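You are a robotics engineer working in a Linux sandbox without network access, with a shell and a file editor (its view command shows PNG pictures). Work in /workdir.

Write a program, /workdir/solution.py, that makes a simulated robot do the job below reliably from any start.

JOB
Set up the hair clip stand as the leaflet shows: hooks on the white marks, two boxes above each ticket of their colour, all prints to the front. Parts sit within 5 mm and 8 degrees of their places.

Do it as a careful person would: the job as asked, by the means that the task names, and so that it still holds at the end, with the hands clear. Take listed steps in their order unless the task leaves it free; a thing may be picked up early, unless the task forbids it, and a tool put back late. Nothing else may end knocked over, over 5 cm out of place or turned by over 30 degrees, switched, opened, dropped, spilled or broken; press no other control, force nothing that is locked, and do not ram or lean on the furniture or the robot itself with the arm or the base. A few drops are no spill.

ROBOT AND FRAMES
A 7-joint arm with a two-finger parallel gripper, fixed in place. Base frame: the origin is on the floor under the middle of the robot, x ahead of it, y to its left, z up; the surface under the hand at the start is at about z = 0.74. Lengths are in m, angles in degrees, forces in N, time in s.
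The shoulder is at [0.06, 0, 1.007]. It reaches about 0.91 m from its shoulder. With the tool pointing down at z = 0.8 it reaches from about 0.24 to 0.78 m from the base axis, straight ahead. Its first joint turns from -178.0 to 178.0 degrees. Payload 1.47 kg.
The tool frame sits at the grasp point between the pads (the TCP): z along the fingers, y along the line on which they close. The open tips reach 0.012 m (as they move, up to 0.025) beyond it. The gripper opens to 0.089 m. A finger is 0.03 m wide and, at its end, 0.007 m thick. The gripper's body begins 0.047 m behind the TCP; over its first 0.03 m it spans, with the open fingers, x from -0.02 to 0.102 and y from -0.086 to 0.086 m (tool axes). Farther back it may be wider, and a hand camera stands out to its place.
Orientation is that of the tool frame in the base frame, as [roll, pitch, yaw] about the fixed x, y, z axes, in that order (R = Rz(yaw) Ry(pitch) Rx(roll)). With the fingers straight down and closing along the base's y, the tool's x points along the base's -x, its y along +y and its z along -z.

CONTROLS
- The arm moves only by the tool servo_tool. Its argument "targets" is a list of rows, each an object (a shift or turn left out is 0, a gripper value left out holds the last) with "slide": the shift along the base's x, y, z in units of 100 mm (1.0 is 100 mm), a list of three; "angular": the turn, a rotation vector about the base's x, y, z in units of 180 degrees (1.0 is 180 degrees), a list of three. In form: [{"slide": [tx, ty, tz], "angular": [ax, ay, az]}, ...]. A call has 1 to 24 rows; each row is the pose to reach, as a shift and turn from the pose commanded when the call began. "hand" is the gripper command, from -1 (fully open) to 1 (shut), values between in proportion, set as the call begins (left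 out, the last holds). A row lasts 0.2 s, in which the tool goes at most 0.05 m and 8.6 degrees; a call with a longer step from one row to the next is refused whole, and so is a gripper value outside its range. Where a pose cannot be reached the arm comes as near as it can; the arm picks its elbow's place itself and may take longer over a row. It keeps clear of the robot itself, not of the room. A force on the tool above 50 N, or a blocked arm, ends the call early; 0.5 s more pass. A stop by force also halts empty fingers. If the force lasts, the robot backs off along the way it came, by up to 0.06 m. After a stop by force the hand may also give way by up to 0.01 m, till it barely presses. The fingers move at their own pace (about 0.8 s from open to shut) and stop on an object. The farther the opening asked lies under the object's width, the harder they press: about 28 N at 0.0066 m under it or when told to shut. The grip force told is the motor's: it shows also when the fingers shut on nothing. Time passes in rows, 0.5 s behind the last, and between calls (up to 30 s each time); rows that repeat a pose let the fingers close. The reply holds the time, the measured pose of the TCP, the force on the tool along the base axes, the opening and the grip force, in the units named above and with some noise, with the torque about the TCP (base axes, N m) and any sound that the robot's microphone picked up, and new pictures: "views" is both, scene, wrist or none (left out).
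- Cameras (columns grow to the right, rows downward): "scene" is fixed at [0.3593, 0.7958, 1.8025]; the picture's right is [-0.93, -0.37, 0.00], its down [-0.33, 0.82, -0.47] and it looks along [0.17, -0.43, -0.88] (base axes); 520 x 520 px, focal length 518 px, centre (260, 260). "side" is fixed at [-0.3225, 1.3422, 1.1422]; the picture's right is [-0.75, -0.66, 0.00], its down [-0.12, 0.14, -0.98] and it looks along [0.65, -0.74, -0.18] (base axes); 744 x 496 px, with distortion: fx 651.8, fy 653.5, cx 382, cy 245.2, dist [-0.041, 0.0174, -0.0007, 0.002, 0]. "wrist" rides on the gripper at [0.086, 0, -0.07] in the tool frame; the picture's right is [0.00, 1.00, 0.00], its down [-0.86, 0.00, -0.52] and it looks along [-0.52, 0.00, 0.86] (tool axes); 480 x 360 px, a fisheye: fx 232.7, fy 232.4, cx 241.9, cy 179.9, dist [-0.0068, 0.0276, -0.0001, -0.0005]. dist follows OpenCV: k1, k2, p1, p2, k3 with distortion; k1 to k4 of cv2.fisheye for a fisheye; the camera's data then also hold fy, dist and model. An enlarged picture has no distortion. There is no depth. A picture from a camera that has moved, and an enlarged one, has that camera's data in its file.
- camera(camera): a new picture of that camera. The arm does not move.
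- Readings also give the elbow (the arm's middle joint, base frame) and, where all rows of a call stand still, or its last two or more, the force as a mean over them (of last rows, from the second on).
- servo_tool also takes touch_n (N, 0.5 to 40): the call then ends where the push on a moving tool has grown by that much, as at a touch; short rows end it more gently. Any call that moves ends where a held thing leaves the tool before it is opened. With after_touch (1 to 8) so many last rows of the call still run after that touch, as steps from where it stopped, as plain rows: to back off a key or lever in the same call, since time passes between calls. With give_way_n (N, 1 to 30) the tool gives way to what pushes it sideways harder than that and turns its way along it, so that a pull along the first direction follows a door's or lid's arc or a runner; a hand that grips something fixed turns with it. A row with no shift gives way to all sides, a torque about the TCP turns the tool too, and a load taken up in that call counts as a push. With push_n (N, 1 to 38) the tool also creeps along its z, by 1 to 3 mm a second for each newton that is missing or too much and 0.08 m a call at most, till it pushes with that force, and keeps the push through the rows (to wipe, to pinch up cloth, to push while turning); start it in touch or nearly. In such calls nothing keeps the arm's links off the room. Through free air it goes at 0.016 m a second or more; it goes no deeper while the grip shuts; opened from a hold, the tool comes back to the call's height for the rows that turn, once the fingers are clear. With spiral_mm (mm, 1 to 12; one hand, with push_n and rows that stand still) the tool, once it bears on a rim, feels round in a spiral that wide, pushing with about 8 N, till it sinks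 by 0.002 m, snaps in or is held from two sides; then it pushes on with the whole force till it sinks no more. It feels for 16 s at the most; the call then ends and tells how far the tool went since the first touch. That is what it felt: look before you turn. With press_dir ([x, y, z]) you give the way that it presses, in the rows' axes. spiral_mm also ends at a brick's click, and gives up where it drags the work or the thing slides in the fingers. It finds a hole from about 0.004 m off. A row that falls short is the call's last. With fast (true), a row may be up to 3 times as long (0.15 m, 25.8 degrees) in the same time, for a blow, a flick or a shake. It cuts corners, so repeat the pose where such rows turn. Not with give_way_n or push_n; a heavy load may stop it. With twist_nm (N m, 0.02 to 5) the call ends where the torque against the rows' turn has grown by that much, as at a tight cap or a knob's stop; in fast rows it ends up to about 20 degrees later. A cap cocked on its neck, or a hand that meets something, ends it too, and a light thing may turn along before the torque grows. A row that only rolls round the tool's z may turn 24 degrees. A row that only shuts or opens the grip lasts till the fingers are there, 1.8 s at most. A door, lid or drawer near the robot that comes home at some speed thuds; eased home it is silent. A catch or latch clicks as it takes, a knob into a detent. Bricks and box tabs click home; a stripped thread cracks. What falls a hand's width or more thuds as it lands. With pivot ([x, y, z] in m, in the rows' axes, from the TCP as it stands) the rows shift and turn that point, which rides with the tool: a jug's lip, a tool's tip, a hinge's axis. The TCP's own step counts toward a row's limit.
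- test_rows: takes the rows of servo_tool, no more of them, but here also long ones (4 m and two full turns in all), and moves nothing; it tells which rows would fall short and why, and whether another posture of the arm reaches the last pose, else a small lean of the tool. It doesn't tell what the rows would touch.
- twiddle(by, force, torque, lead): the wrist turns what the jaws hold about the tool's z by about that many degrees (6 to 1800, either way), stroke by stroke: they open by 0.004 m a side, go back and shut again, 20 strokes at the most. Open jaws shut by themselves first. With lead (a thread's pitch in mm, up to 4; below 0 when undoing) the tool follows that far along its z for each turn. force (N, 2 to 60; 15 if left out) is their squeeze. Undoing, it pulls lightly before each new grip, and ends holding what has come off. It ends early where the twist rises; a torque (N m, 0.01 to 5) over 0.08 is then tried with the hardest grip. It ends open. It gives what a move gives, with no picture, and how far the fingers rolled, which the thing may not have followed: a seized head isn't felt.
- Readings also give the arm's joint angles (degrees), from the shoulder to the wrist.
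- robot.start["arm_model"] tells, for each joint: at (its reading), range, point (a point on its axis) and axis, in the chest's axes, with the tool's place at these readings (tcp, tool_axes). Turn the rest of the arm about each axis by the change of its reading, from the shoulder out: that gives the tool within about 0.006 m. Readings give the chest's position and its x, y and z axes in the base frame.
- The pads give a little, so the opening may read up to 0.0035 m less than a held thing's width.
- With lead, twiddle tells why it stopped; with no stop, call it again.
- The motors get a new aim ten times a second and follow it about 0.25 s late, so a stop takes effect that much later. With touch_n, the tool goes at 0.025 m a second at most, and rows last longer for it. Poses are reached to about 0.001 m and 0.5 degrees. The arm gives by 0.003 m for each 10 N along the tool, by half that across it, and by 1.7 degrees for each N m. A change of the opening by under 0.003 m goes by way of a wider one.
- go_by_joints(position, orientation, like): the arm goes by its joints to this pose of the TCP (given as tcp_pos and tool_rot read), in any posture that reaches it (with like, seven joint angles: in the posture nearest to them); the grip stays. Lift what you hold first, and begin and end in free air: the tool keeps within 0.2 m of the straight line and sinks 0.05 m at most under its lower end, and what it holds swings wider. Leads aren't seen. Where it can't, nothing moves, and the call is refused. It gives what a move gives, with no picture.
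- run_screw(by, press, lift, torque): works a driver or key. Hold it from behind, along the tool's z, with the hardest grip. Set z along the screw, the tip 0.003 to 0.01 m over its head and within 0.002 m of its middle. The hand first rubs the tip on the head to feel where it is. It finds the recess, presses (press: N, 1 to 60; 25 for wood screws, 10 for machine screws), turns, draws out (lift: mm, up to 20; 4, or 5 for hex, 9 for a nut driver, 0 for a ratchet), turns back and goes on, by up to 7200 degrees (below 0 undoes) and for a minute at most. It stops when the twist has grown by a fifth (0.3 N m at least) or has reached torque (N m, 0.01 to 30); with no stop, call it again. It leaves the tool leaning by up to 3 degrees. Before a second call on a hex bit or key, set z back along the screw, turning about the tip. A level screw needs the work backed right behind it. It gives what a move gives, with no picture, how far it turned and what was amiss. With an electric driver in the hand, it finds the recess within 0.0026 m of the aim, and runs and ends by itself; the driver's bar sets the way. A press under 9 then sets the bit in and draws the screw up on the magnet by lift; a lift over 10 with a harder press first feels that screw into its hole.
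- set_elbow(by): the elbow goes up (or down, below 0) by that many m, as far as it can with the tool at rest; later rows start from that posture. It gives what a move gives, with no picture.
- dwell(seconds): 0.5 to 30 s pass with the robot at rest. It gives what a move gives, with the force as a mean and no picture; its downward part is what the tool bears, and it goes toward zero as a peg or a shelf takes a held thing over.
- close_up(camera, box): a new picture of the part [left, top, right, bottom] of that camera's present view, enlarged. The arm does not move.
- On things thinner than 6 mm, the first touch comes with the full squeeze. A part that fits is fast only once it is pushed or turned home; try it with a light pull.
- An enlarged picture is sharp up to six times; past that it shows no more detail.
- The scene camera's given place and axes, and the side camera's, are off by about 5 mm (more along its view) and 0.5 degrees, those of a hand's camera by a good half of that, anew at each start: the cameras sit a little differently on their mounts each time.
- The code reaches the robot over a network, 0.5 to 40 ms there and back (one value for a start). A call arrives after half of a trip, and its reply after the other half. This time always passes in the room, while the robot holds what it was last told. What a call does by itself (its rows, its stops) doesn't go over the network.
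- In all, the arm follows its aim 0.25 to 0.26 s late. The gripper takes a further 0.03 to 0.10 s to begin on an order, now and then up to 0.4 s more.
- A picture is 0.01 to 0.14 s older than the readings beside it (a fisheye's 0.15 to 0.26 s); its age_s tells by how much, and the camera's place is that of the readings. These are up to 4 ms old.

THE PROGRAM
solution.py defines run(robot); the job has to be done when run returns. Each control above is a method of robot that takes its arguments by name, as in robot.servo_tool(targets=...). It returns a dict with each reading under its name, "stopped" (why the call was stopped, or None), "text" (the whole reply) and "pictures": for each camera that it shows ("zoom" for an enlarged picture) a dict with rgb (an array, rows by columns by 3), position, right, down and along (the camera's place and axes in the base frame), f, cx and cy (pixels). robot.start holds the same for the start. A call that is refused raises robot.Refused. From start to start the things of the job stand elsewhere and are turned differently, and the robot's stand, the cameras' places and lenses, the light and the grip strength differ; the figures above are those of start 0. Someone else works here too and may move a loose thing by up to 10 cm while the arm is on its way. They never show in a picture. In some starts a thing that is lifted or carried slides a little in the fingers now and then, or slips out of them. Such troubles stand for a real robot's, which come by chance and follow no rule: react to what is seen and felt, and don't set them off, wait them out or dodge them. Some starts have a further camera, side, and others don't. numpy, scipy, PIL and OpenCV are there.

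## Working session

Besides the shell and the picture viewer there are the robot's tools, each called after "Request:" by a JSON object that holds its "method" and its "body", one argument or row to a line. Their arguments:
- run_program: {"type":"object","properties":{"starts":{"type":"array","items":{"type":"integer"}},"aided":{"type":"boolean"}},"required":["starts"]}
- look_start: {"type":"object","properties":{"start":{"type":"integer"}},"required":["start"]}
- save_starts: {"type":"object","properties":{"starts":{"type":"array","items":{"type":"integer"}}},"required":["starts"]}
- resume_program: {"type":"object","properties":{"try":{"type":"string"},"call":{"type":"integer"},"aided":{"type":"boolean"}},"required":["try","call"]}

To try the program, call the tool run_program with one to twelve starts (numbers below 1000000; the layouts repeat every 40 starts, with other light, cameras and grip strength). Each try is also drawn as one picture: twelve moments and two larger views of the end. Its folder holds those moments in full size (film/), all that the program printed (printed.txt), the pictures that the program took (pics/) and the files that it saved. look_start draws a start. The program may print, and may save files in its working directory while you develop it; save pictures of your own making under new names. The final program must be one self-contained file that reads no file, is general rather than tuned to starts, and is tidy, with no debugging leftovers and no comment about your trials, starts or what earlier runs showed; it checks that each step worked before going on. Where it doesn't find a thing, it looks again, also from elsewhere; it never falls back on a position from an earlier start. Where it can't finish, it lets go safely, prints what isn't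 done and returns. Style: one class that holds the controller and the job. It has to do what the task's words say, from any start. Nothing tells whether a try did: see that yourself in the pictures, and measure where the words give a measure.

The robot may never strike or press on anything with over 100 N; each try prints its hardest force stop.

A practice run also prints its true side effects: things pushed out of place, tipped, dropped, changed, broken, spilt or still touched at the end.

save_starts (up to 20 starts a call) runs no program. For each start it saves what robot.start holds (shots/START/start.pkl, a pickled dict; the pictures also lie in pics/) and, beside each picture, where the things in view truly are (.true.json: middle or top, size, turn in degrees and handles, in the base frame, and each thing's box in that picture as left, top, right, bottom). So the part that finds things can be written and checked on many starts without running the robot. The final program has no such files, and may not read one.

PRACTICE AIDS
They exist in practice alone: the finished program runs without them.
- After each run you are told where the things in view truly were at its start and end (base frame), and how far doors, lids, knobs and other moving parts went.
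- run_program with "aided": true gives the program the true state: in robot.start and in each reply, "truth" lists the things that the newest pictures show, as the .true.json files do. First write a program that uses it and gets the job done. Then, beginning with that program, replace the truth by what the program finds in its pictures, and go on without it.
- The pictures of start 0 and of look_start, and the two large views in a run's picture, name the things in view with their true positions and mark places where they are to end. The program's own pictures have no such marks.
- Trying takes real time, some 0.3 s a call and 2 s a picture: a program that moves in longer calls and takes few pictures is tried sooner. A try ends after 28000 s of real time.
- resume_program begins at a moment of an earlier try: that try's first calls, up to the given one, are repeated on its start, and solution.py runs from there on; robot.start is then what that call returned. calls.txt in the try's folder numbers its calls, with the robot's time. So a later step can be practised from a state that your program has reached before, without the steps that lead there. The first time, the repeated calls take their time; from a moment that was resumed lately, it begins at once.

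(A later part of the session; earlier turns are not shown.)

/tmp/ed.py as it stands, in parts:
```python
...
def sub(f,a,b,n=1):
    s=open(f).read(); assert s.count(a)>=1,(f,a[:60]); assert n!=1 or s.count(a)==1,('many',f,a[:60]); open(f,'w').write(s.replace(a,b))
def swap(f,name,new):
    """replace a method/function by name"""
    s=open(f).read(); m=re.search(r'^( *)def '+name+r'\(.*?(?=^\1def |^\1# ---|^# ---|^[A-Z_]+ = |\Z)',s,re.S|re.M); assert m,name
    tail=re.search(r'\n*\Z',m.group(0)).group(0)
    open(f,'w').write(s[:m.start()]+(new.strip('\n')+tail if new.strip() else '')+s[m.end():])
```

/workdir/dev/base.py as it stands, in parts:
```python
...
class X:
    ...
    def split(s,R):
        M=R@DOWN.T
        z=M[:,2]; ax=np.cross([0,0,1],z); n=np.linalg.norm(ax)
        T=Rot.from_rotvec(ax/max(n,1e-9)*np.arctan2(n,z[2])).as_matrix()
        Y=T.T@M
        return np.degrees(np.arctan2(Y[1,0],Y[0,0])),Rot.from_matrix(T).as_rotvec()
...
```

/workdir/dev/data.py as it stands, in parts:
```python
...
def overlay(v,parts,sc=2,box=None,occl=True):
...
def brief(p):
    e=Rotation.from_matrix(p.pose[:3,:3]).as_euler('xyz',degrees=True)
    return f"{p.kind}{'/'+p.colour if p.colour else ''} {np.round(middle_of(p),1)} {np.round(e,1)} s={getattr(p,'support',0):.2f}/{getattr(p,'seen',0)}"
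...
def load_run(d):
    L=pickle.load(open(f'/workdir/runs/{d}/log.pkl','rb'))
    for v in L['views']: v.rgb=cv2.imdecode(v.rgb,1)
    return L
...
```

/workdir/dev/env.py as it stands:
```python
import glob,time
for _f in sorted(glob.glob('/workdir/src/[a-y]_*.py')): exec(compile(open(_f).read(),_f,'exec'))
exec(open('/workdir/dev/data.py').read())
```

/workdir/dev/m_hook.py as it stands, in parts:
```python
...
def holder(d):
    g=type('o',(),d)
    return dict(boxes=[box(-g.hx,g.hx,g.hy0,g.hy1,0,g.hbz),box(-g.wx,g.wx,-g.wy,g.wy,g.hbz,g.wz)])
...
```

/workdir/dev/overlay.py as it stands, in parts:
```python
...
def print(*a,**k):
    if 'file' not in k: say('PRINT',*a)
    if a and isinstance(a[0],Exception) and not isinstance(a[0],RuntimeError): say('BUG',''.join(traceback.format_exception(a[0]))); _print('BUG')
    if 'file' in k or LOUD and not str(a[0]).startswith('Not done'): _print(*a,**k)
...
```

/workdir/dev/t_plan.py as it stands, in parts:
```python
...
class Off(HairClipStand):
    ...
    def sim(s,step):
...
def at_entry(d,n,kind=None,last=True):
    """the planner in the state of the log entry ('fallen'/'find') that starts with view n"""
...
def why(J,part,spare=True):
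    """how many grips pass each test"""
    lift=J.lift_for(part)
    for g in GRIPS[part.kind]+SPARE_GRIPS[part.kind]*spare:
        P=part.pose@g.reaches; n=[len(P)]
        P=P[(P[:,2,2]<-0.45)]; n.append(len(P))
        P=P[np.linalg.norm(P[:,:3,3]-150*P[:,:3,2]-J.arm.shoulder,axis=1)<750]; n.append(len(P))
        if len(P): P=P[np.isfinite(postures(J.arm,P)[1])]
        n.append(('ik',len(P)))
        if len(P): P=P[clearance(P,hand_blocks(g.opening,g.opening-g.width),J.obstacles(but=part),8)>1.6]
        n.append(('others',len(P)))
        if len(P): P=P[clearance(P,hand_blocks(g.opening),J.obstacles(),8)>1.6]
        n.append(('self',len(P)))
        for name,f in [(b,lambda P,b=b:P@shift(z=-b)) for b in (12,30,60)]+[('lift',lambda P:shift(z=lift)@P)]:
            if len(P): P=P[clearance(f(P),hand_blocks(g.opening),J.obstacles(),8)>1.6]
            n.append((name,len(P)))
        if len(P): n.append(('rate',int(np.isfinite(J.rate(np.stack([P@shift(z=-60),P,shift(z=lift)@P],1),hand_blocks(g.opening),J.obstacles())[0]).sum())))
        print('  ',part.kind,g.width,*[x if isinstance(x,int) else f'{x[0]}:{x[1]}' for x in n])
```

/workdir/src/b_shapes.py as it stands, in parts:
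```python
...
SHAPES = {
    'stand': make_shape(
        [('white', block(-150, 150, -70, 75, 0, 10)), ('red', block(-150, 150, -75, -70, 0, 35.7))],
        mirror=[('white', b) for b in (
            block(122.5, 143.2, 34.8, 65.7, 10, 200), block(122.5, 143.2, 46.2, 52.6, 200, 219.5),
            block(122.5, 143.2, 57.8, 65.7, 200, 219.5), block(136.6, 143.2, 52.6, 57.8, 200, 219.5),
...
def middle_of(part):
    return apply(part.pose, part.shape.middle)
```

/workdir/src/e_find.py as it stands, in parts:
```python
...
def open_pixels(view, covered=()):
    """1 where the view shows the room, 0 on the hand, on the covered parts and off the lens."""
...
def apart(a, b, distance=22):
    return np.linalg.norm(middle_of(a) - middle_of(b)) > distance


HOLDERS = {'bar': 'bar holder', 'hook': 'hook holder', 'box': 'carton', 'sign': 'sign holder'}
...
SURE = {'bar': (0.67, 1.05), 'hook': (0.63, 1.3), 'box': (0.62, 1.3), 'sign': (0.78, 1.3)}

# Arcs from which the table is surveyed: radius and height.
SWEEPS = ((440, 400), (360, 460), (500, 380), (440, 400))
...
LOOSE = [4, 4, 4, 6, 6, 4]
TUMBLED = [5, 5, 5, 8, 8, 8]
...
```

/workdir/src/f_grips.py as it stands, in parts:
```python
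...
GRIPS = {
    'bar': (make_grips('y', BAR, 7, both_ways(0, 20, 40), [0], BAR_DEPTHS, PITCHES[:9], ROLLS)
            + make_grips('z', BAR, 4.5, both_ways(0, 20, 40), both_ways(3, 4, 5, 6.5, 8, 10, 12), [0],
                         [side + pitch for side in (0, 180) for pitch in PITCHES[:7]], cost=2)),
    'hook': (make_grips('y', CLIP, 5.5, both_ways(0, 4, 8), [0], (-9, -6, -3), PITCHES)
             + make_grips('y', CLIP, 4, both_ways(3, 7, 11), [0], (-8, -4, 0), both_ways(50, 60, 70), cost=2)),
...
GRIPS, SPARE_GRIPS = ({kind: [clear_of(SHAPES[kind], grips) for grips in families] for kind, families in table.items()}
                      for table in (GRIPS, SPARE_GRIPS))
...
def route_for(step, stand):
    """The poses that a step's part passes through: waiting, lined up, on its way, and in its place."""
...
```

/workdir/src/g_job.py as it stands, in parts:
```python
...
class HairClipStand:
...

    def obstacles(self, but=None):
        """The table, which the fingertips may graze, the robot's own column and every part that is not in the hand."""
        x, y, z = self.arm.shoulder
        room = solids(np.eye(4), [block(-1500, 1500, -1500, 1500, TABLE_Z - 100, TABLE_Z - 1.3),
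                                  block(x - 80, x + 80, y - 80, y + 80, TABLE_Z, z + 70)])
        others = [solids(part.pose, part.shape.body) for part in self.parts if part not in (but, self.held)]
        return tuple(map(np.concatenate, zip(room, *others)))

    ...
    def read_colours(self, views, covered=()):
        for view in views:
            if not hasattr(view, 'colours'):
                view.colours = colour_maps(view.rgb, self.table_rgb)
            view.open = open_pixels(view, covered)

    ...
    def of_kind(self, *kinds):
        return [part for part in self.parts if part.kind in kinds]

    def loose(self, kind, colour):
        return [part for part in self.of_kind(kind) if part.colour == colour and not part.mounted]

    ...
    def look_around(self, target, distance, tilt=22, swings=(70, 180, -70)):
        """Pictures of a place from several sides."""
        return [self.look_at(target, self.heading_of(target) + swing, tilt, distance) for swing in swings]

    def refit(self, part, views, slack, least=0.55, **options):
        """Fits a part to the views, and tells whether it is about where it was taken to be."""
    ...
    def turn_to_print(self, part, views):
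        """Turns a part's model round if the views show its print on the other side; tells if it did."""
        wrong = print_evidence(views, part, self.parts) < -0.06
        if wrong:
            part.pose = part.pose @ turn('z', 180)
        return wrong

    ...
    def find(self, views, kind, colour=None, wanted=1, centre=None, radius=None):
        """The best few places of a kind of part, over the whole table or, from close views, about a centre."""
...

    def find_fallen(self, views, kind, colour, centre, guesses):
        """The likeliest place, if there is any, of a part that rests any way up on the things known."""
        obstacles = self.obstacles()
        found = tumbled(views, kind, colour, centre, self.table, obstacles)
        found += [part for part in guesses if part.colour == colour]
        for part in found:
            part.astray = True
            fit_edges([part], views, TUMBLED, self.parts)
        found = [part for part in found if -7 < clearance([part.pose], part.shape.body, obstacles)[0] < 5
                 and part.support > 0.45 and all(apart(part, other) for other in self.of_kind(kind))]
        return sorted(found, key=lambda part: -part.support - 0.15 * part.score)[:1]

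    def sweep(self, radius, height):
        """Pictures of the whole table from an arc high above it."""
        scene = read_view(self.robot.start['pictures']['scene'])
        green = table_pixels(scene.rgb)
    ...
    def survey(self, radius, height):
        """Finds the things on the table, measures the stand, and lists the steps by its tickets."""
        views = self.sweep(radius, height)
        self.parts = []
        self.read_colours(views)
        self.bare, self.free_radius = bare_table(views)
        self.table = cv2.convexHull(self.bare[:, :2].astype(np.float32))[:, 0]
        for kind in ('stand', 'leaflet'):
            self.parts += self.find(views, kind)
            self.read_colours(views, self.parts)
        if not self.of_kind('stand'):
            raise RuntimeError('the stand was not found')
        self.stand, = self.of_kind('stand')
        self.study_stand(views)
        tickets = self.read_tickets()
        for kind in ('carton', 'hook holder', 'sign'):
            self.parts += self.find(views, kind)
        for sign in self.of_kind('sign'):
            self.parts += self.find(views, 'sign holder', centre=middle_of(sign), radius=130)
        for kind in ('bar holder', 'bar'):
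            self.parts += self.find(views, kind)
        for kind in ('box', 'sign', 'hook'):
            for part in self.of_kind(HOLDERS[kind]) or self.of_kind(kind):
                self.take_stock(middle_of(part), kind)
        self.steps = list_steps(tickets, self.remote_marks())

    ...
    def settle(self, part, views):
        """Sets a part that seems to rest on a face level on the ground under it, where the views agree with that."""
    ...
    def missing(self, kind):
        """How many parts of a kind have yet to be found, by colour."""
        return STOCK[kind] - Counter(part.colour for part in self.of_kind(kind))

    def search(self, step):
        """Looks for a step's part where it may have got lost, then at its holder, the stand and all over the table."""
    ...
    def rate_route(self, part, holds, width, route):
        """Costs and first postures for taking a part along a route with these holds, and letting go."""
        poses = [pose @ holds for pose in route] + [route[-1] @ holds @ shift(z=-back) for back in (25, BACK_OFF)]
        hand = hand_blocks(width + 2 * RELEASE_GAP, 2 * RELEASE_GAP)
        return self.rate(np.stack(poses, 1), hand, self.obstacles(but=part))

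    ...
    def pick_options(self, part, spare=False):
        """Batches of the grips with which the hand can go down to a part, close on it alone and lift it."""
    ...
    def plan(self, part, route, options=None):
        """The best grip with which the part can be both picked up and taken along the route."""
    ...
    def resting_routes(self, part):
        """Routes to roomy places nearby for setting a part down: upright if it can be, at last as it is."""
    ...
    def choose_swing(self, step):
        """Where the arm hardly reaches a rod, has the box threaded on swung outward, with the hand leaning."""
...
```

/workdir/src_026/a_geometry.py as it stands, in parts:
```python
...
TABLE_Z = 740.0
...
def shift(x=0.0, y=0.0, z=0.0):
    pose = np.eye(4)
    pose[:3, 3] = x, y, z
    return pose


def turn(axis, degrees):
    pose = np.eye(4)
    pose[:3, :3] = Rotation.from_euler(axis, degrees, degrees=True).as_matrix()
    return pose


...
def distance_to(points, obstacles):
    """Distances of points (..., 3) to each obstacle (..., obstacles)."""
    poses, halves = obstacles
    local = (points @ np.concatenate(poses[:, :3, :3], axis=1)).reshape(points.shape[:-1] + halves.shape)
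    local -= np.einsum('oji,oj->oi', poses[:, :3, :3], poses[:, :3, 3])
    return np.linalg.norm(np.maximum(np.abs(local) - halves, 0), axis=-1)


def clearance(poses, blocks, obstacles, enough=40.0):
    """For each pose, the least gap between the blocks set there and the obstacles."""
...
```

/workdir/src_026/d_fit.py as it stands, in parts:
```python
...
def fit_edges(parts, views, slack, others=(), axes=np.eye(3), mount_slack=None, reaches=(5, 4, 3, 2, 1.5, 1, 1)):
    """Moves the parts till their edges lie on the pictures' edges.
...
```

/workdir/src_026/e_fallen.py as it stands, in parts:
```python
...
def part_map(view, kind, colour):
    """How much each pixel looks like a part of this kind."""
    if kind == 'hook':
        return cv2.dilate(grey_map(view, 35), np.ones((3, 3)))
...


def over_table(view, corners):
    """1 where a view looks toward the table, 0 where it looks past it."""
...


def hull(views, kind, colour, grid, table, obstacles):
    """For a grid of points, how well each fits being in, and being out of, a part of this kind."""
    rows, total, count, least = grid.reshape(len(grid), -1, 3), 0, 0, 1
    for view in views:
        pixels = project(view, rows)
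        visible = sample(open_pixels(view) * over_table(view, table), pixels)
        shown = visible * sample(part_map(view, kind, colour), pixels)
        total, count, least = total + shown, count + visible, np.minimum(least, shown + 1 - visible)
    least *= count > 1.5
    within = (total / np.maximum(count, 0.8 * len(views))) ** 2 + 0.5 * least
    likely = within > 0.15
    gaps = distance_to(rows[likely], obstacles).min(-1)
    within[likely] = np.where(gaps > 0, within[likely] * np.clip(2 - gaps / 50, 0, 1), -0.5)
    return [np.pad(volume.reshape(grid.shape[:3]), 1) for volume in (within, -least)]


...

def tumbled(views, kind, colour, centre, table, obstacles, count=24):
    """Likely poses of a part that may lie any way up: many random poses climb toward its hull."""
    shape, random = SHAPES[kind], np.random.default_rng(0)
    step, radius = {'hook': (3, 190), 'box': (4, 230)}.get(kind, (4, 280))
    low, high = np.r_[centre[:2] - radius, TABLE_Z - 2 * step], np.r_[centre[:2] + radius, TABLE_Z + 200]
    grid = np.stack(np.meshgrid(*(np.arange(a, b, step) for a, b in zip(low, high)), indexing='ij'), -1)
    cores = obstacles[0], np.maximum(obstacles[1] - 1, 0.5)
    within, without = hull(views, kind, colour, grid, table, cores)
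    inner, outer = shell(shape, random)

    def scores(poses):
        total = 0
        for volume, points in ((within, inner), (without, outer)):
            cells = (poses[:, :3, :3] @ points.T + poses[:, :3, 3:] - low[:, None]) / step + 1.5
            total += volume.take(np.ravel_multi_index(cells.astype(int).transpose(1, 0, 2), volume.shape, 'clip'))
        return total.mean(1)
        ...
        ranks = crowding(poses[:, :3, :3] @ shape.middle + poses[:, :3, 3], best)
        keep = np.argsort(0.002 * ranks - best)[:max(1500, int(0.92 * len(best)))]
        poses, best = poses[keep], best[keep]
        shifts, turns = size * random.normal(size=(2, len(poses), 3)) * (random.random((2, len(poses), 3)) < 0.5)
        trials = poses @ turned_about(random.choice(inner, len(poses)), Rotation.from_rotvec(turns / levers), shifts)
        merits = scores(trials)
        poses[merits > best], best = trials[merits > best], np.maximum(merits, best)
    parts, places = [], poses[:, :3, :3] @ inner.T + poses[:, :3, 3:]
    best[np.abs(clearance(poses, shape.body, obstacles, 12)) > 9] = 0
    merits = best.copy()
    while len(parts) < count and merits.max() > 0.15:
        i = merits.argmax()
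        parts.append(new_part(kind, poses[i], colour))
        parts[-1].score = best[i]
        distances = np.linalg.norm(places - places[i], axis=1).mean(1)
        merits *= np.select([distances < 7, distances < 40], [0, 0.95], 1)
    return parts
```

View /workdir/v/a.png

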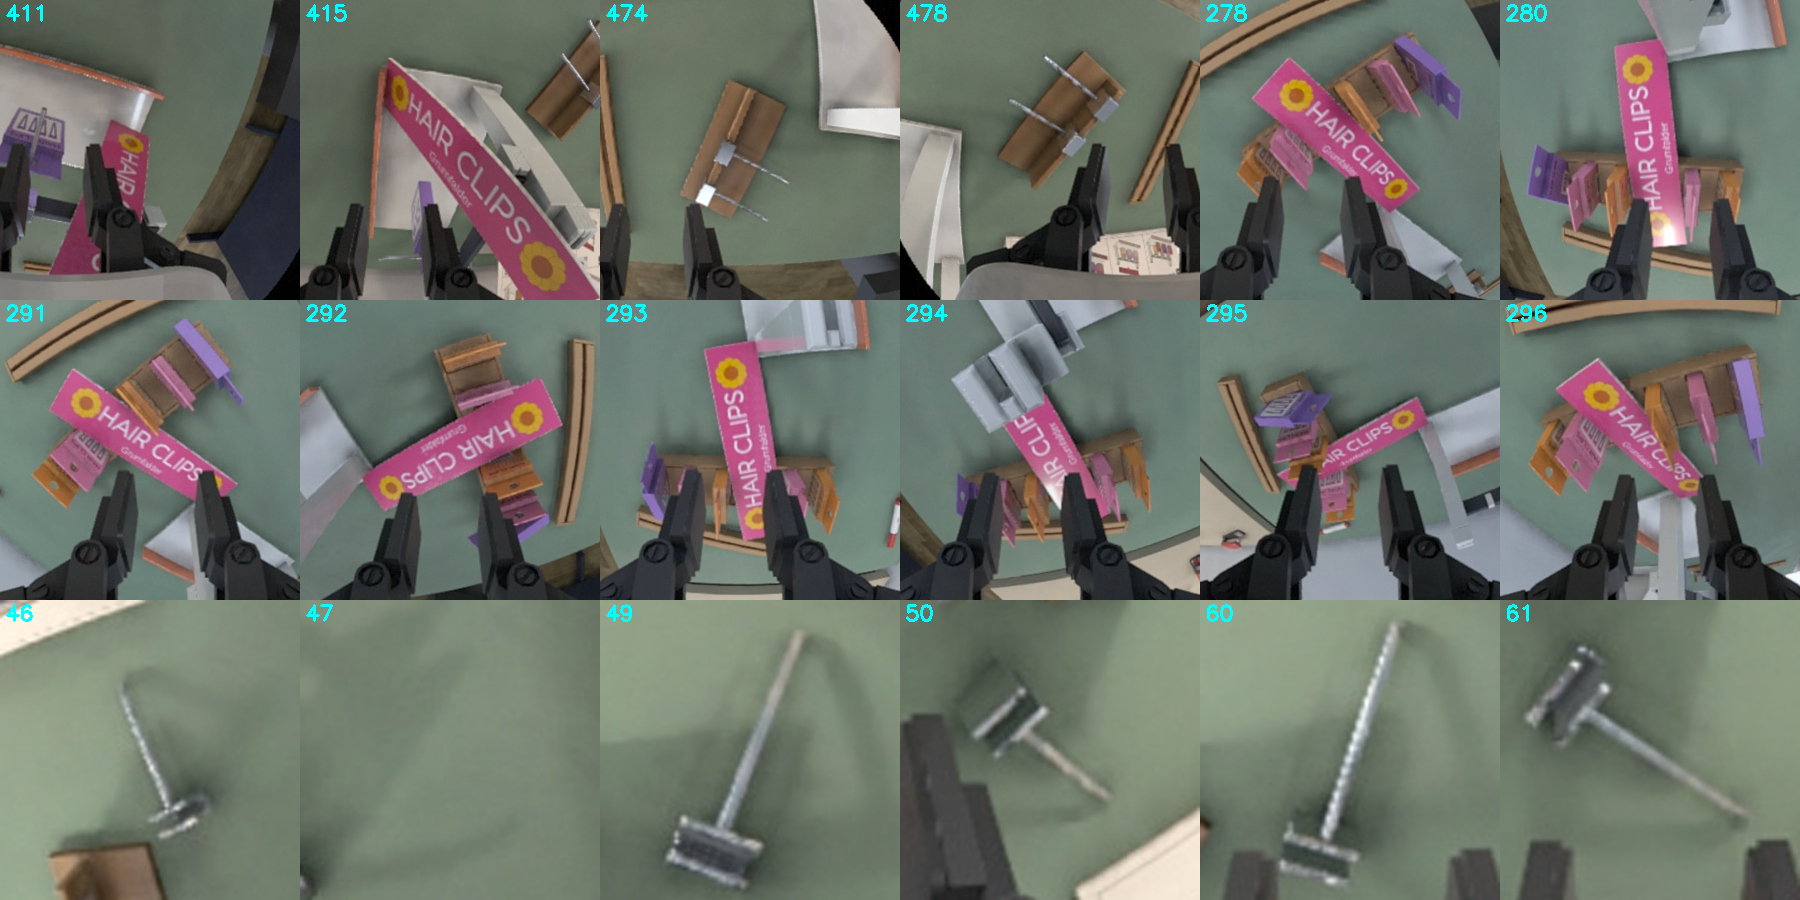

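```bash
cd /workdir; export OMP_NUM_THREADS=1 OPENBLAS_NUM_THREADS=1; grep -A6 '^\[1383\] == hover' runs/028_start2/trace.txt | cut -c1-180; cat > /tmp/p.py <<'EOF'
exec(open('/workdir/dev/t_plan.py').read())
J,p=at_entry('028_start20',149,'sign'); J.step=J.steps[-1]
print([brief(x) for x in J.of_kind('stand','carton','sign holder','sign')])
p.pose=p.pose@turn('z',180) if p.pose[2,1]>0 else p.pose
route=route_for(J.steps[-1],J.stand)
for g in GRIPS['sign']:
    c=J.rate_route(p,g.holds,g.width,route)[0]; print('grips',g.opening,len(c),'route ok',np.isfinite(c).sum())
why(J,p,False)
start=p.pose; opts=list(J.pick_options(p,True))
for i,aside in enumerate(J.resting_routes(p)):
    if i>45: break
    a=J.plan(p,aside,opts); p.pose=shift(z=-6)@aside[-1]; f=list(J.pick_options(p)); b=J.plan(p,route,f) if f else None
    print(i,brief(p)[:60],'aside',a and round(a.cost,1),'further',sum(len(x.chosen) for x in f),'route',b and round(b.cost,1)); p.pose=start
EOF
python3 /tmp/p.py
```

```text
[1383] == hover sign [ 283.1 -459.7  771.7] [-88.5   7.7  49.9] s=0.85/533 call 732
[1397]   TRUTH new hair clip box [0.189, -0.437, 0.794] -137.0 0
[1397]   TRUTH new hair clip box [0.169, -0.395, 0.796] -137.0 63
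[1397]   TRUTH new hair clip box [0.218, -0.47, 0.794] -136.0 0
[1397]   TRUTH new slotted carton [0.233, -0.487, 0.756] -137.0 0
[1398]   way margin 0.73 stops 3 leads 3
[1399]   fit sign [ 281.  -461.4  771.7] [-88.5   7.7  50.5] s=0.96/109 d [-2.4  0.3  0.5] [-0.1 -0.5  0. ] v [285, 286] ERR [-0.3 -0.6  1.1] y50 t89
['stand [481.2 220.1 849.1] [-0.   0.1 86.4] s=0.00/0', 'carton [ 420.1 -105.3  755.6] [ -0.  -0. 108.] s=0.00/0', 'sign holder [ 461.2 -231.8  748.8] [  -0.     0.  -173.1] s=0.00/0', 'sign [ 461.6 -231.9  761.9] [  90.2   -0.1 -133. ] s=0.00/0']
grips 20.0 220 route ok 220
grips 20.0 966 route ok 966
grips 19.0 728 route ok 728
grips 21.0 560 route ok 560
grips 22.0 224 route ok 224
grips 23.0 224 route ok 224
grips 18.0 252 route ok 252
grips 17.0 308 route ok 308
grips 16.0 28 route ok 28
grips 15.0 56 route ok 56
   sign 4.0 220 0 0 ik:0 others:0 self:0 12:0 30:0 60:0 lift:0
   sign 4.0 966 70 70 ik:70 others:0 self:0 12:0 30:0 60:0 lift:0
   sign 4.0 728 168 168 ik:168 others:0 self:0 12:0 30:0 60:0 lift:0
   sign 4.0 560 140 140 ik:140 others:0 self:0 12:0 30:0 60:0 lift:0
   sign 4.0 224 56 56 ik:56 others:0 self:0 12:0 30:0 60:0 lift:0
   sign 4.0 224 112 112 ik:112 others:0 self:0 12:0 30:0 60:0 lift:0
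   sign 4.0 252 70 70 ik:70 others:0 self:0 12:0 30:0 60:0 lift:0
   sign 4.0 308 112 112 ik:112 others:0 self:0 12:0 30:0 60:0 lift:0
   sign 4.0 28 14 14 ik:14 others:0 self:0 12:0 30:0 60:0 lift:0
   sign 4.0 56 28 28 ik:28 others:0 self:0 12:0 30:0 60:0 lift:0
0 sign [ 461.2 -231.8  773.8] [  -0.     0.  -173.1] s=0.00/0 aside None further 3054 route 0.4
1 sign [ 461.2 -231.8  773.8] [ 0.  -0.   6.9] s=0.00/0 aside None further 3054 route 0.4
2 sign [ 461.2 -231.8  760.8] [-90.   -0.   46.9] s=0.00/0 aside 12.6 further 0 route None
3 sign [ 461.2 -231.8  760.8] [ -90.     0.  -133.1] s=0.00/0 aside 16.7 further 0 route None
4 sign [ 540.6 -222.2  760.9] [-90.   -0.   46.9] s=0.00/0 aside 12.6 further 0 route None
5 sign [ 540.6 -222.2  760.9] [ -90.     0.  -133.1] s=0.00/0 aside 12.6 further 0 route None
6 sign [640.   -0.  742.3] [-90.2   0.1  92. ] s=0.00/0 aside 12.6 further 0 route None
7 sign [640.    0.  742.3] [-90.2   0.1 -88. ] s=0.00/0 aside 12.6 further 0 route None
8 sign [640.  -60.  742.3] [-90.2   0.1 137. ] s=0.00/0 aside 12.6 further 0 route None
9 sign [640.  -60.  742.3] [-90.2   0.1 -43. ] s=0.00/0 aside 22.1 further 0 route None
10 sign [640.   60.  742.3] [-90.2   0.1  92. ] s=0.00/0 aside 12.6 further 0 route None
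11 sign [640.   60.  742.3] [-90.2   0.1 -88. ] s=0.00/0 aside 12.6 further 0 route None
12 sign [690.  -30.  742.3] [-90.2   0.1  47. ] s=0.00/0 aside 12.6 further 0 route None
13 sign [690.  -30.  742.3] [-90.2   0.1  92. ] s=0.00/0 aside 12.6 further 0 route None
14 sign [690.  -30.  742.3] [-90.2   0.1 137. ] s=0.00/0 aside 14.0 further 0 route None
15 sign [690.  -30.  742.3] [ -90.2    0.1 -133. ] s=0.00/0 aside 12.6 further 0 route None
16 sign [690.  -30.  742.3] [-90.2   0.1 -88. ] s=0.00/0 aside 12.6 further 0 route None
17 sign [690.  -30.  742.3] [-90.2   0.1 -43. ] s=0.00/0 aside 12.6 further 0 route None
18 sign [670.  110.  742.3] [-90.2   0.1  47. ] s=0.00/0 aside 12.6 further 0 route None
19 sign [670.  110.  742.3] [-90.2   0.1  92. ] s=0.00/0 aside 12.6 further 0 route None
20 sign [670.  110.  742.3] [ -90.2    0.1 -133. ] s=0.00/0 aside 13.0 further 0 route None
21 sign [670.  110.  742.3] [-90.2   0.1 -88. ] s=0.00/0 aside 12.6 further 0 route None
22 sign [690.  -90.  742.3] [-90.2   0.1  92. ] s=0.00/0 aside 12.6 further 0 route None
23 sign [690.  -90.  742.3] [-90.2   0.1 137. ] s=0.00/0 aside 14.0 further 0 route None
24 sign [690.  -90.  742.3] [-90.2   0.1 -88. ] s=0.00/0 aside 12.6 further 0 route None
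25 sign [690.  -90.  742.3] [-90.2   0.1 -43. ] s=0.00/0 aside 12.6 further 0 route None
26 sign [690.   30.  742.3] [-90.2   0.1  47. ] s=0.00/0 aside 12.6 further 0 route None
27 sign [690.   30.  742.3] [-90.2   0.1  92. ] s=0.00/0 aside 12.6 further 0 route None
28 sign [690.   30.  742.3] [-90.2   0.1 137. ] s=0.00/0 aside 13.1 further 0 route None
29 sign [690.   30.  742.3] [ -90.2    0.1 -133. ] s=0.00/0 aside 13.5 further 0 route None
30 sign [690.   30.  742.3] [-90.2   0.1 -88. ] s=0.00/0 aside 12.6 further 0 route None
31 sign [690.   30.  742.3] [-90.2   0.1 -43. ] s=0.00/0 aside 12.6 further 0 route None
32 sign [640.  160.  742.3] [-90.2   0.1  92. ] s=0.00/0 aside 12.6 further 0 route None
33 sign [640.  160.  742.3] [-90.2   0.1 -88. ] s=0.00/0 aside 12.6 further 0 route None
34 sign [ 680.  -150.   742.3] [-90.2   0.1  92. ] s=0.00/0 aside 12.6 further 0 route None
35 sign [ 680.  -150.   742.3] [-90.2   0.1 -88. ] s=0.00/0 aside 12.6 further 0 route None
36 sign [670.  210.  742.3] [-90.2   0.1  92. ] s=0.00/0 aside 12.6 further 0 route None
37 sign [670.  210.  742.3] [-90.2   0.1 -88. ] s=0.00/0 aside 12.6 further 0 route None
38 sign [720.   80.  742.3] [-90.2   0.1  47. ] s=0.00/0 aside 12.6 further 0 route None
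39 sign [720.   80.  742.3] [-90.2   0.1  92. ] s=0.00/0 aside 12.6 further 0 route None
40 sign [720.   80.  742.3] [-90.2   0.1 137. ] s=0.00/0 aside 14.0 further 0 route None
41 sign [720.   80.  742.3] [ -90.2    0.1 -178. ] s=0.00/0 aside 16.6 further 0 route None
42 sign [720.   80.  742.3] [ -90.2    0.1 -133. ] s=0.00/0 aside 15.0 further 0 route None
43 sign [720.   80.  742.3] [-90.2   0.1 -88. ] s=0.00/0 aside 12.6 further 0 route None
44 sign [720.   80.  742.3] [-90.2   0.1 -43. ] s=0.00/0 aside 12.6 further 0 route None
45 sign [720.   80.  742.3] [-90.2   0.1   2. ] s=0.00/0 aside 12.6 further 0 route None
```

```bash
cd /workdir; cat > /tmp/e.py <<'EOF'
exec(open('/workdir/dev/ed.py').read())
G='/workdir/src/g_job.py'; F='/workdir/src/e_fallen.py'
sub(F,"def hull(views, kind, colour, grid, table, obstacles):","def hull(views, kind, colour, grid, table, grounds, firm):")
sub(F,"""    gaps = distance_to(rows[likely], obstacles).min(-1)
    within[likely] = np.where(gaps > 0, within[likely] * np.clip(2 - gaps / 50, 0, 1), -0.5)
""","""    near = np.clip(2 - distance_to(rows[likely], grounds).min(-1) / 50, 0, 1)
    free = distance_to(rows[likely], (firm[0], np.maximum(firm[1] - 1, 0.5))).min(-1) > 0
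    within[likely] = np.where(free, within[likely] * near, -0.5)
""")
sub(F,'''def tumbled(views, kind, colour, centre, table, obstacles, count=24):
    """Likely poses of a part that may lie any way up: many random poses climb toward its hull."""
    shape, random = SHAPES[kind], np.random.default_rng(0)
    step, radius = {'hook': (3, 190), 'box': (4, 230)}.get(kind, (4, 280))
    low, high = np.r_[centre[:2] - radius, TABLE_Z - 2 * step], np.r_[centre[:2] + radius, TABLE_Z + 200]''','''def resting(poses, shape, grounds, firm, play):
    """At which poses a shape touches one of the grounds and is sunk into nothing firm, give or take the play."""
    return (clearance(poses, shape.body, grounds, 12) < play) & (clearance(poses, shape.body, firm, 12) > -play)


def tumbled(views, kind, colour, centre, table, grounds, firm, count=24):
    """Likely poses of a part that may lie any way up: many random poses climb toward its hull."""
    shape, random = SHAPES[kind], np.random.default_rng(0)
    step, radius, height = {'hook': (3, 190, 200), 'box': (4, 230, 220)}.get(kind, (4, 280, 280))
    low, high = np.r_[centre[:2] - radius, TABLE_Z - 2 * step], np.r_[centre[:2] + radius, TABLE_Z + height]''')
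sub(F,"""    cores = obstacles[0], np.maximum(obstacles[1] - 1, 0.5)
    within, without = hull(views, kind, colour, grid, table, cores)""","""    within, without = hull(views, kind, colour, grid, table, grounds, firm)""")
sub(F,"    best[np.abs(clearance(poses, shape.body, obstacles, 12)) > 9] = 0\n    merits = best.copy()\n","    merits = best * resting(poses, shape, grounds, firm, 9)\n")
swap(G,'find_fallen','''
    def find_fallen(self, views, kind, colour, centre, guesses):
        """The likeliest places of missing parts that rest any way up on the things known, or stick in their holder."""
        grounds, firm = self.obstacles(), self.obstacles(*self.of_kind(HOLDERS[kind]))
        found = tumbled(views, kind, colour, centre, self.table, grounds, firm)
        found += [part for part in guesses if part.colour == colour]
        for part in found:
            part.astray = True
            fit_edges([part], views, TUMBLED, self.parts)
        best = []
        for part in sorted(found, key=lambda part: -part.support - 0.15 * part.score):
            if part.support > 0.45 and resting([part.pose], part.shape, grounds, firm, 6.5)[0]:
                best += [part] * all(apart(part, other) for other in best + self.of_kind(kind))
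        return best[:self.missing(kind)[colour]]
''')
swap(G,'take_stock','''
    def find_standing(self, views, kind, place, known):
        """Finds the missing parts of a kind that stand upright, even half hidden where they were, and their holder.

        It keeps back and returns those that have turned up elsewhere and may yet lie another way up.
        """
        self.read_colours(views, self.of_kind('stand', 'leaflet'))
        if not self.of_kind(HOLDERS[kind]):
            self.parts += (self.find(views, HOLDERS[kind], centre=place, radius=200)
                           or [part for part in known if part.kind == HOLDERS[kind]])
        known = [part for part in known if part.kind == kind]
        for colour in self.missing(kind):
            self.parts += self.find(views, kind, colour, self.missing(kind)[colour], place, 200)
        if not self.step:
            return []
        doubtful = [part for part in self.loose(kind, self.step.colour)
                    if all(apart(part, other, 8) for other in known) and part.support < 0.82]
        for part in known:
            if self.missing(kind)[part.colour] and all(apart(part, other) for other in self.of_kind(kind)):
                self.parts += [part] * bool(self.refit(part, views, LOOSE, 0.48))
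        self.parts = [part for part in self.parts if part not in doubtful]
        return doubtful

    def take_stock(self, place, kind):
        """Looks closely round a place, and there finds anew the loose parts of a kind, and their holder.

        If any are missing, it looks again from lower down, also for parts that have fallen over.
        """
        target, distance = np.r_[place[:2], TABLE_Z + 25], VIEWING[kind] if self.step else min(VIEWING[kind], 310)
        views = self.look_around(target, distance)
        known, fallen = self.parts, []
        self.parts = [part for part in known if part.mounted or part.kind not in (kind, HOLDERS[kind])
                      or np.linalg.norm((middle_of(part) - place)[:2]) > 170]
        for again in (False, True):
            guesses = fallen + self.find_standing(views, kind, place, known)
            fallen = [part for colour in self.missing(kind)
                      for part in self.find_fallen(views, kind, colour, place, guesses)]
            if again or not self.missing(kind):
                self.parts += [part for part in fallen if part.support > SURE[kind][0]]
                break
            views += self.look_around(middle_of(fallen[0]) if fallen else target, distance, 42, (-90, 0, 90, 180))
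        for part in self.of_kind(kind):
            if not part.mounted:
                if kind == 'box' or (part.astray and kind != 'hook'):
                    self.settle(part, views)
                self.turn_to_print(part, views)
                # A falling sign tips over its long edge, so the way it pointed tells its top from its bottom.
                if kind == 'sign' and part.astray and self.step and part.pose[:3, 0] @ self.step.pointed < 0:
                    part.pose = part.pose @ shift(z=2 * part.shape.middle[2]) @ turn('y', 180)
''')
sub(G,"    def obstacles(self, but=None):","    def obstacles(self, *but):")
sub(G,"if part not in (but, self.held)]","if part not in (*but, self.held)]")
sub(G,"self.obstacles(but=part)","self.obstacles(part)",0)
sub('/workdir/dev/t_plan.py',"J.obstacles(but=part)","J.obstacles(part)",0)
sub('/workdir/src/e_find.py',"# Arcs from which","# From how far a kind of part is looked for; a long one that has fallen may stand on end.\nVIEWING = {'bar': 370, 'hook': 240, 'box': 310, 'sign': 370}\n\n# Arcs from which")
EOF
python3 /tmp/e.py; cat > dev/t_stock.py <<'EOF'
"""replay take_stock offline: python3 dev/t_stock.py RUN firstview kind [colour]"""
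exec(open('/workdir/dev/t_plan.py').read())
def stock(d,n,kind,colour=None,show=False):
    L=load_run(d); J=Off(d); J.table_rgb=L['table_rgb']
    e=[e for e in L['log'] if e[0] in('find','fallen') and e[1][0]==n]; cams=max(e,key=lambda e:len(e[1])); V=[L['views'][i] for i in cams[1]]
    for v,c in zip(V,cams[4]): v.camera=c
    S=[pickle.loads(b) for b in L['states'].values()]; tr=open(f'/workdir/runs/{d}/trace.txt').read().split('\n')
    i=next(i for i,l in enumerate(tr) if re.search(rf'(found|fallen).* v {n}( |$)',l)); k=sum('STATE' in l for l in tr[:i])-1
    J.parts,J.stand,J.steps=S[k]['parts'],S[k]['stand'],S[k]['steps']
    for p in J.parts: p.shape=SHAPES[p.kind]
    J.step=next(s for s in J.steps if not s.part and s.kind==kind and s.colour==colour)
    f=[x for x in e if x[0]=='fallen']; place=f[0][5][2] if f else J.step.trail[0]
    seq=[V[:3],V[3:]]; J.look_around=lambda *a:list(seq.pop(0))
    t=time.time(); old=list(J.parts); J.take_stock(place,kind)
    print(d,n,f'{time.time()-t:.0f}s',len(V),'missing',dict(J.missing(kind)))
    for p in J.of_kind(kind):
        if not p.mounted: print('   ',brief(p),'astray'*p.astray,'old'*any(p is o for o in old))
    if f: print('    truth',[(x['centre'],x['yaw'],x['tilt']) for x in f[-1][6] if NAMES.get(x['name'])==kind and x['tilt']>8])
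    return J,V
import re
if __name__=='__main__':
    for a in sys.argv[1:]:
        a=a.split(); J,V=stock(a[0],int(a[1]),*a[2:])
        P=[p for p in J.of_kind(a[2]) if p.astray and not p.mounted]
        if P:
            if a[2]=='box': J.choose_swing(J.step)
            print('   ',J.sim(J.step))
EOF
export OMP_NUM_THREADS=1 OPENBLAS_NUM_THREADS=1; (python3 dev/t_stock.py '028_start7 58 box purple' '028_start7 137 box purple' '028_start7 411 sign' > /tmp/h0.txt 2>&1 &); python3 dev/t_stock.py '028_start2 107 box purple' '028_start2 180 box purple' '028_start24 46 hook' '028_start24 59 hook'; sleep 20; cat /tmp/h0.txt
```

```text
028_start2 107 11s 7 missing {}
    box/pink [ 279.5 -532.8  794.4] [  -0.    -0.  -139.6] s=0.78/715  old
    box/orange [ 308.1 -566.6  794.4] [   0.    -0.  -139.3] s=0.80/613  old
    box/pink [ 193.7 -432.1  794.4] [  -0.     0.  -139.4] s=0.77/721  
    box/purple [ 251.1 -499.2  794.4] [   0.    -0.  -139.5] s=0.75/672  
    box/orange [ 222.5 -465.7  794.4] [   0.   -0. -139.] s=0.72/718  
    box/purple [ 177.2 -387.1  801.2] [   0.1  -36.1 -140.2] s=0.80/930 astray 
    truth [([0.178, -0.388, 0.801], -140.0, 36)]
    ok [1.9] m1.02 1s
028_start2 180 11s 7 missing {}
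    box/pink [ 193.4 -431.6  794.4] [  -0.     0.  -139.5] s=0.78/969  
    box/pink [ 279.2 -532.8  794.4] [  -0.    -0.  -139.5] s=0.75/883  
    box/orange [ 222.1 -465.4  794.4] [   0.     0.  -139.8] s=0.80/971  
    box/orange [ 307.9 -566.6  794.4] [   0.    -0.  -139.6] s=0.81/713  
    box/purple [ 176.8 -386.7  801.3] [   0.1  -36.2 -139.8] s=0.80/1114 astray 
    truth [([0.178, -0.388, 0.801], -140.0, 36)]
    ok [2.1] m1.02 1s
028_start7 58 11s 7 missing {}
    box/pink [620.7 -11.5 794.4] [  0.    0.  -99.6] s=0.67/790  old
    box/orange [664.2 -18.7 794.4] [ -0.    0.  -99.3] s=0.74/639  old
    box/purple [577.   -4.4 794.4] [ -0.    0.  -99.2] s=0.72/738  
    box/orange [533.6   2.8 794.4] [  0.    0.  -98.9] s=0.73/749  
    box/pink [493.1  10.2 794.4] [ -0.   -0.  -98.8] s=0.63/436  old
    box/purple [471.1  12.5 810.5] [-32.1   0.3 -99.7] s=0.77/794 astray 
    truth [([0.47, 0.013, 0.81], -100.0, 33)]
    ok [4.0] m1.06 1s
028_start7 137 18s 7 missing {'pink': 1}
    box/pink [620.1 -11.1 794.4] [  0.    0.  -99.4] s=0.72/808  
    box/orange [532.8   3.  794.4] [ -0.    0.  -99.5] s=0.81/893  
    box/orange [663.4 -18.4 794.4] [ -0.   -0.  -99.5] s=0.79/513  
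    box/purple [470.7  12.8 810.6] [-31.9   0.1 -99.9] s=0.78/769 astray 
    truth [([0.47, 0.013, 0.81], -99.0, 33)]
    ok [2.0] m1.14 1s
028_start7 411 12s 7 missing {None: 1}
    truth [([0.49, 0.306, 0.873], 69.0, 82)]Traceback (most recent call last):
  File "/workdir/dev/t_stock.py", line 23, in <module>
    a=a.split(); J,V=stock(a[0],int(a[1]),*a[2:])
                     ~~~~~^^^^^^^^^^^^^^^^^^^^^^^
  File "/workdir/dev/t_stock.py", line 5, in stock
    e=[e for e in L['log'] if e[0] in('find','fallen') and e[1][0]==n]; cams=max(e,key=lambda e:len(e[1])); V=[L['views'][i] for i in cams[1]]
                                                                             ~~~^^^^^^^^^^^^^^^^^^^^^^^^^^
ValueError: max() iterable argument is empty
```

```bash
cd /workdir; export OMP_NUM_THREADS=1 OPENBLAS_NUM_THREADS=1; grep 'found hook ' runs/028_start24/trace.txt | cut -c1-110 | tail -8; (python3 dev/t_stock.py '028_start24 59 hook' '028_start24 70 hook' '028_start24 48 hook' > /tmp/h0.txt 2>&1 &); cat > /tmp/p.py <<'EOF'
exec(open('/workdir/dev/t_stock.py').read().split("if __name__")[0])
_t=tumbled
def tumbled(*a,**k):
    global C; C=_t(*a,**k); return C
J,V=stock('028_start7',411,'sign')
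C.sort(key=lambda p:-p.score)
for p in C[:6]: print(brief(p),round(p.score,2))
cv2.imwrite('v/a.png',np.vstack([np.hstack([overlay(v,C[:1],1) for v in V[:4]]),np.hstack([overlay(v,C[:1],1) for v in V[3:]]),np.hstack([cv2.cvtColor((255*np.clip(open_pixels(v)*over_table(v,J.table)*part_map(v,'sign',None),0,1)).astype(np.uint8),cv2.COLOR_GRAY2BGR) for v in V[3:]])]))
EOF
python3 /tmp/p.py; sleep 25; cat /tmp/h0.txt
```

```text
[221] found hook [505.4 358.9 772.6] [ 0.4 -0.2 -8. ] s=0.84/235 c=1.07 v 48 ERR [-0.7  0.8 -0.4] y-8 t1
[221] found hook [595.5 312.  749.1] [ 11.8   4.1 101.7] s=0.70/313 c=0.69 v 48 ERR [-0.3  2.2 -2.5] y-79 t173
[262] found hook holder [459.7 395.8 761.8] [ -0.   -0.  172.1] s=0.64/338 c=1.30 v 59 ERR [ 1.3  0.4 -0.2] y-
[262] found hook [505.3 358.7 773.9] [ 2.3  0.5 -8.3] s=0.79/225 c=1.08 v 59 ERR [-0.8  0.7  0.9] y-8 t1
[262] found hook [596.4 312.6 749.3] [  8.    2.7 102.4] s=0.69/366 c=0.66 v 59 ERR [ 0.   1.4 -1.9] y-79 t173
[306] found hook holder [459.7 395.8 762.1] [ -0.  -0. 172.] s=0.62/354 c=1.29 v 70 ERR [1.3 0.4 0.1] y-8 t0
[306] found hook [505.5 358.9 774.5] [ 2.4  0.9 -8.4] s=0.81/221 c=1.07 v 70 ERR [-0.7  0.9  1.4] y-8 t1
[306] found hook [596.3 312.4 749.5] [  8.2   4.  102.5] s=0.74/371 c=0.64 v 70 ERR [-0.1  1.5 -1.7] y-79 t173
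028_start7 411 12s 7 missing {None: 1}
    truth [([0.49, 0.306, 0.873], 69.0, 82)]
sign [619.4 278.9 767.1] [-89.8  -7.7 173.4] s=0.40/517 0.55
sign [611.5 284.1 768.2] [-80.1   3.9  -9.6] s=0.27/527 0.53
sign [601.  260.1 768.2] [ 94.6  -2.3 174.4] s=0.39/444 0.53
sign [601.7 253.7 777.7] [-84.2  -0.1  -5.6] s=0.46/426 0.51
sign [590.4 302.2 781.5] [ 66.3  -2.7 173.9] s=0.28/504 0.51
sign [610.1 257.3 783.6] [-37.3  -4.1 172.3] s=0.30/501 0.5
```

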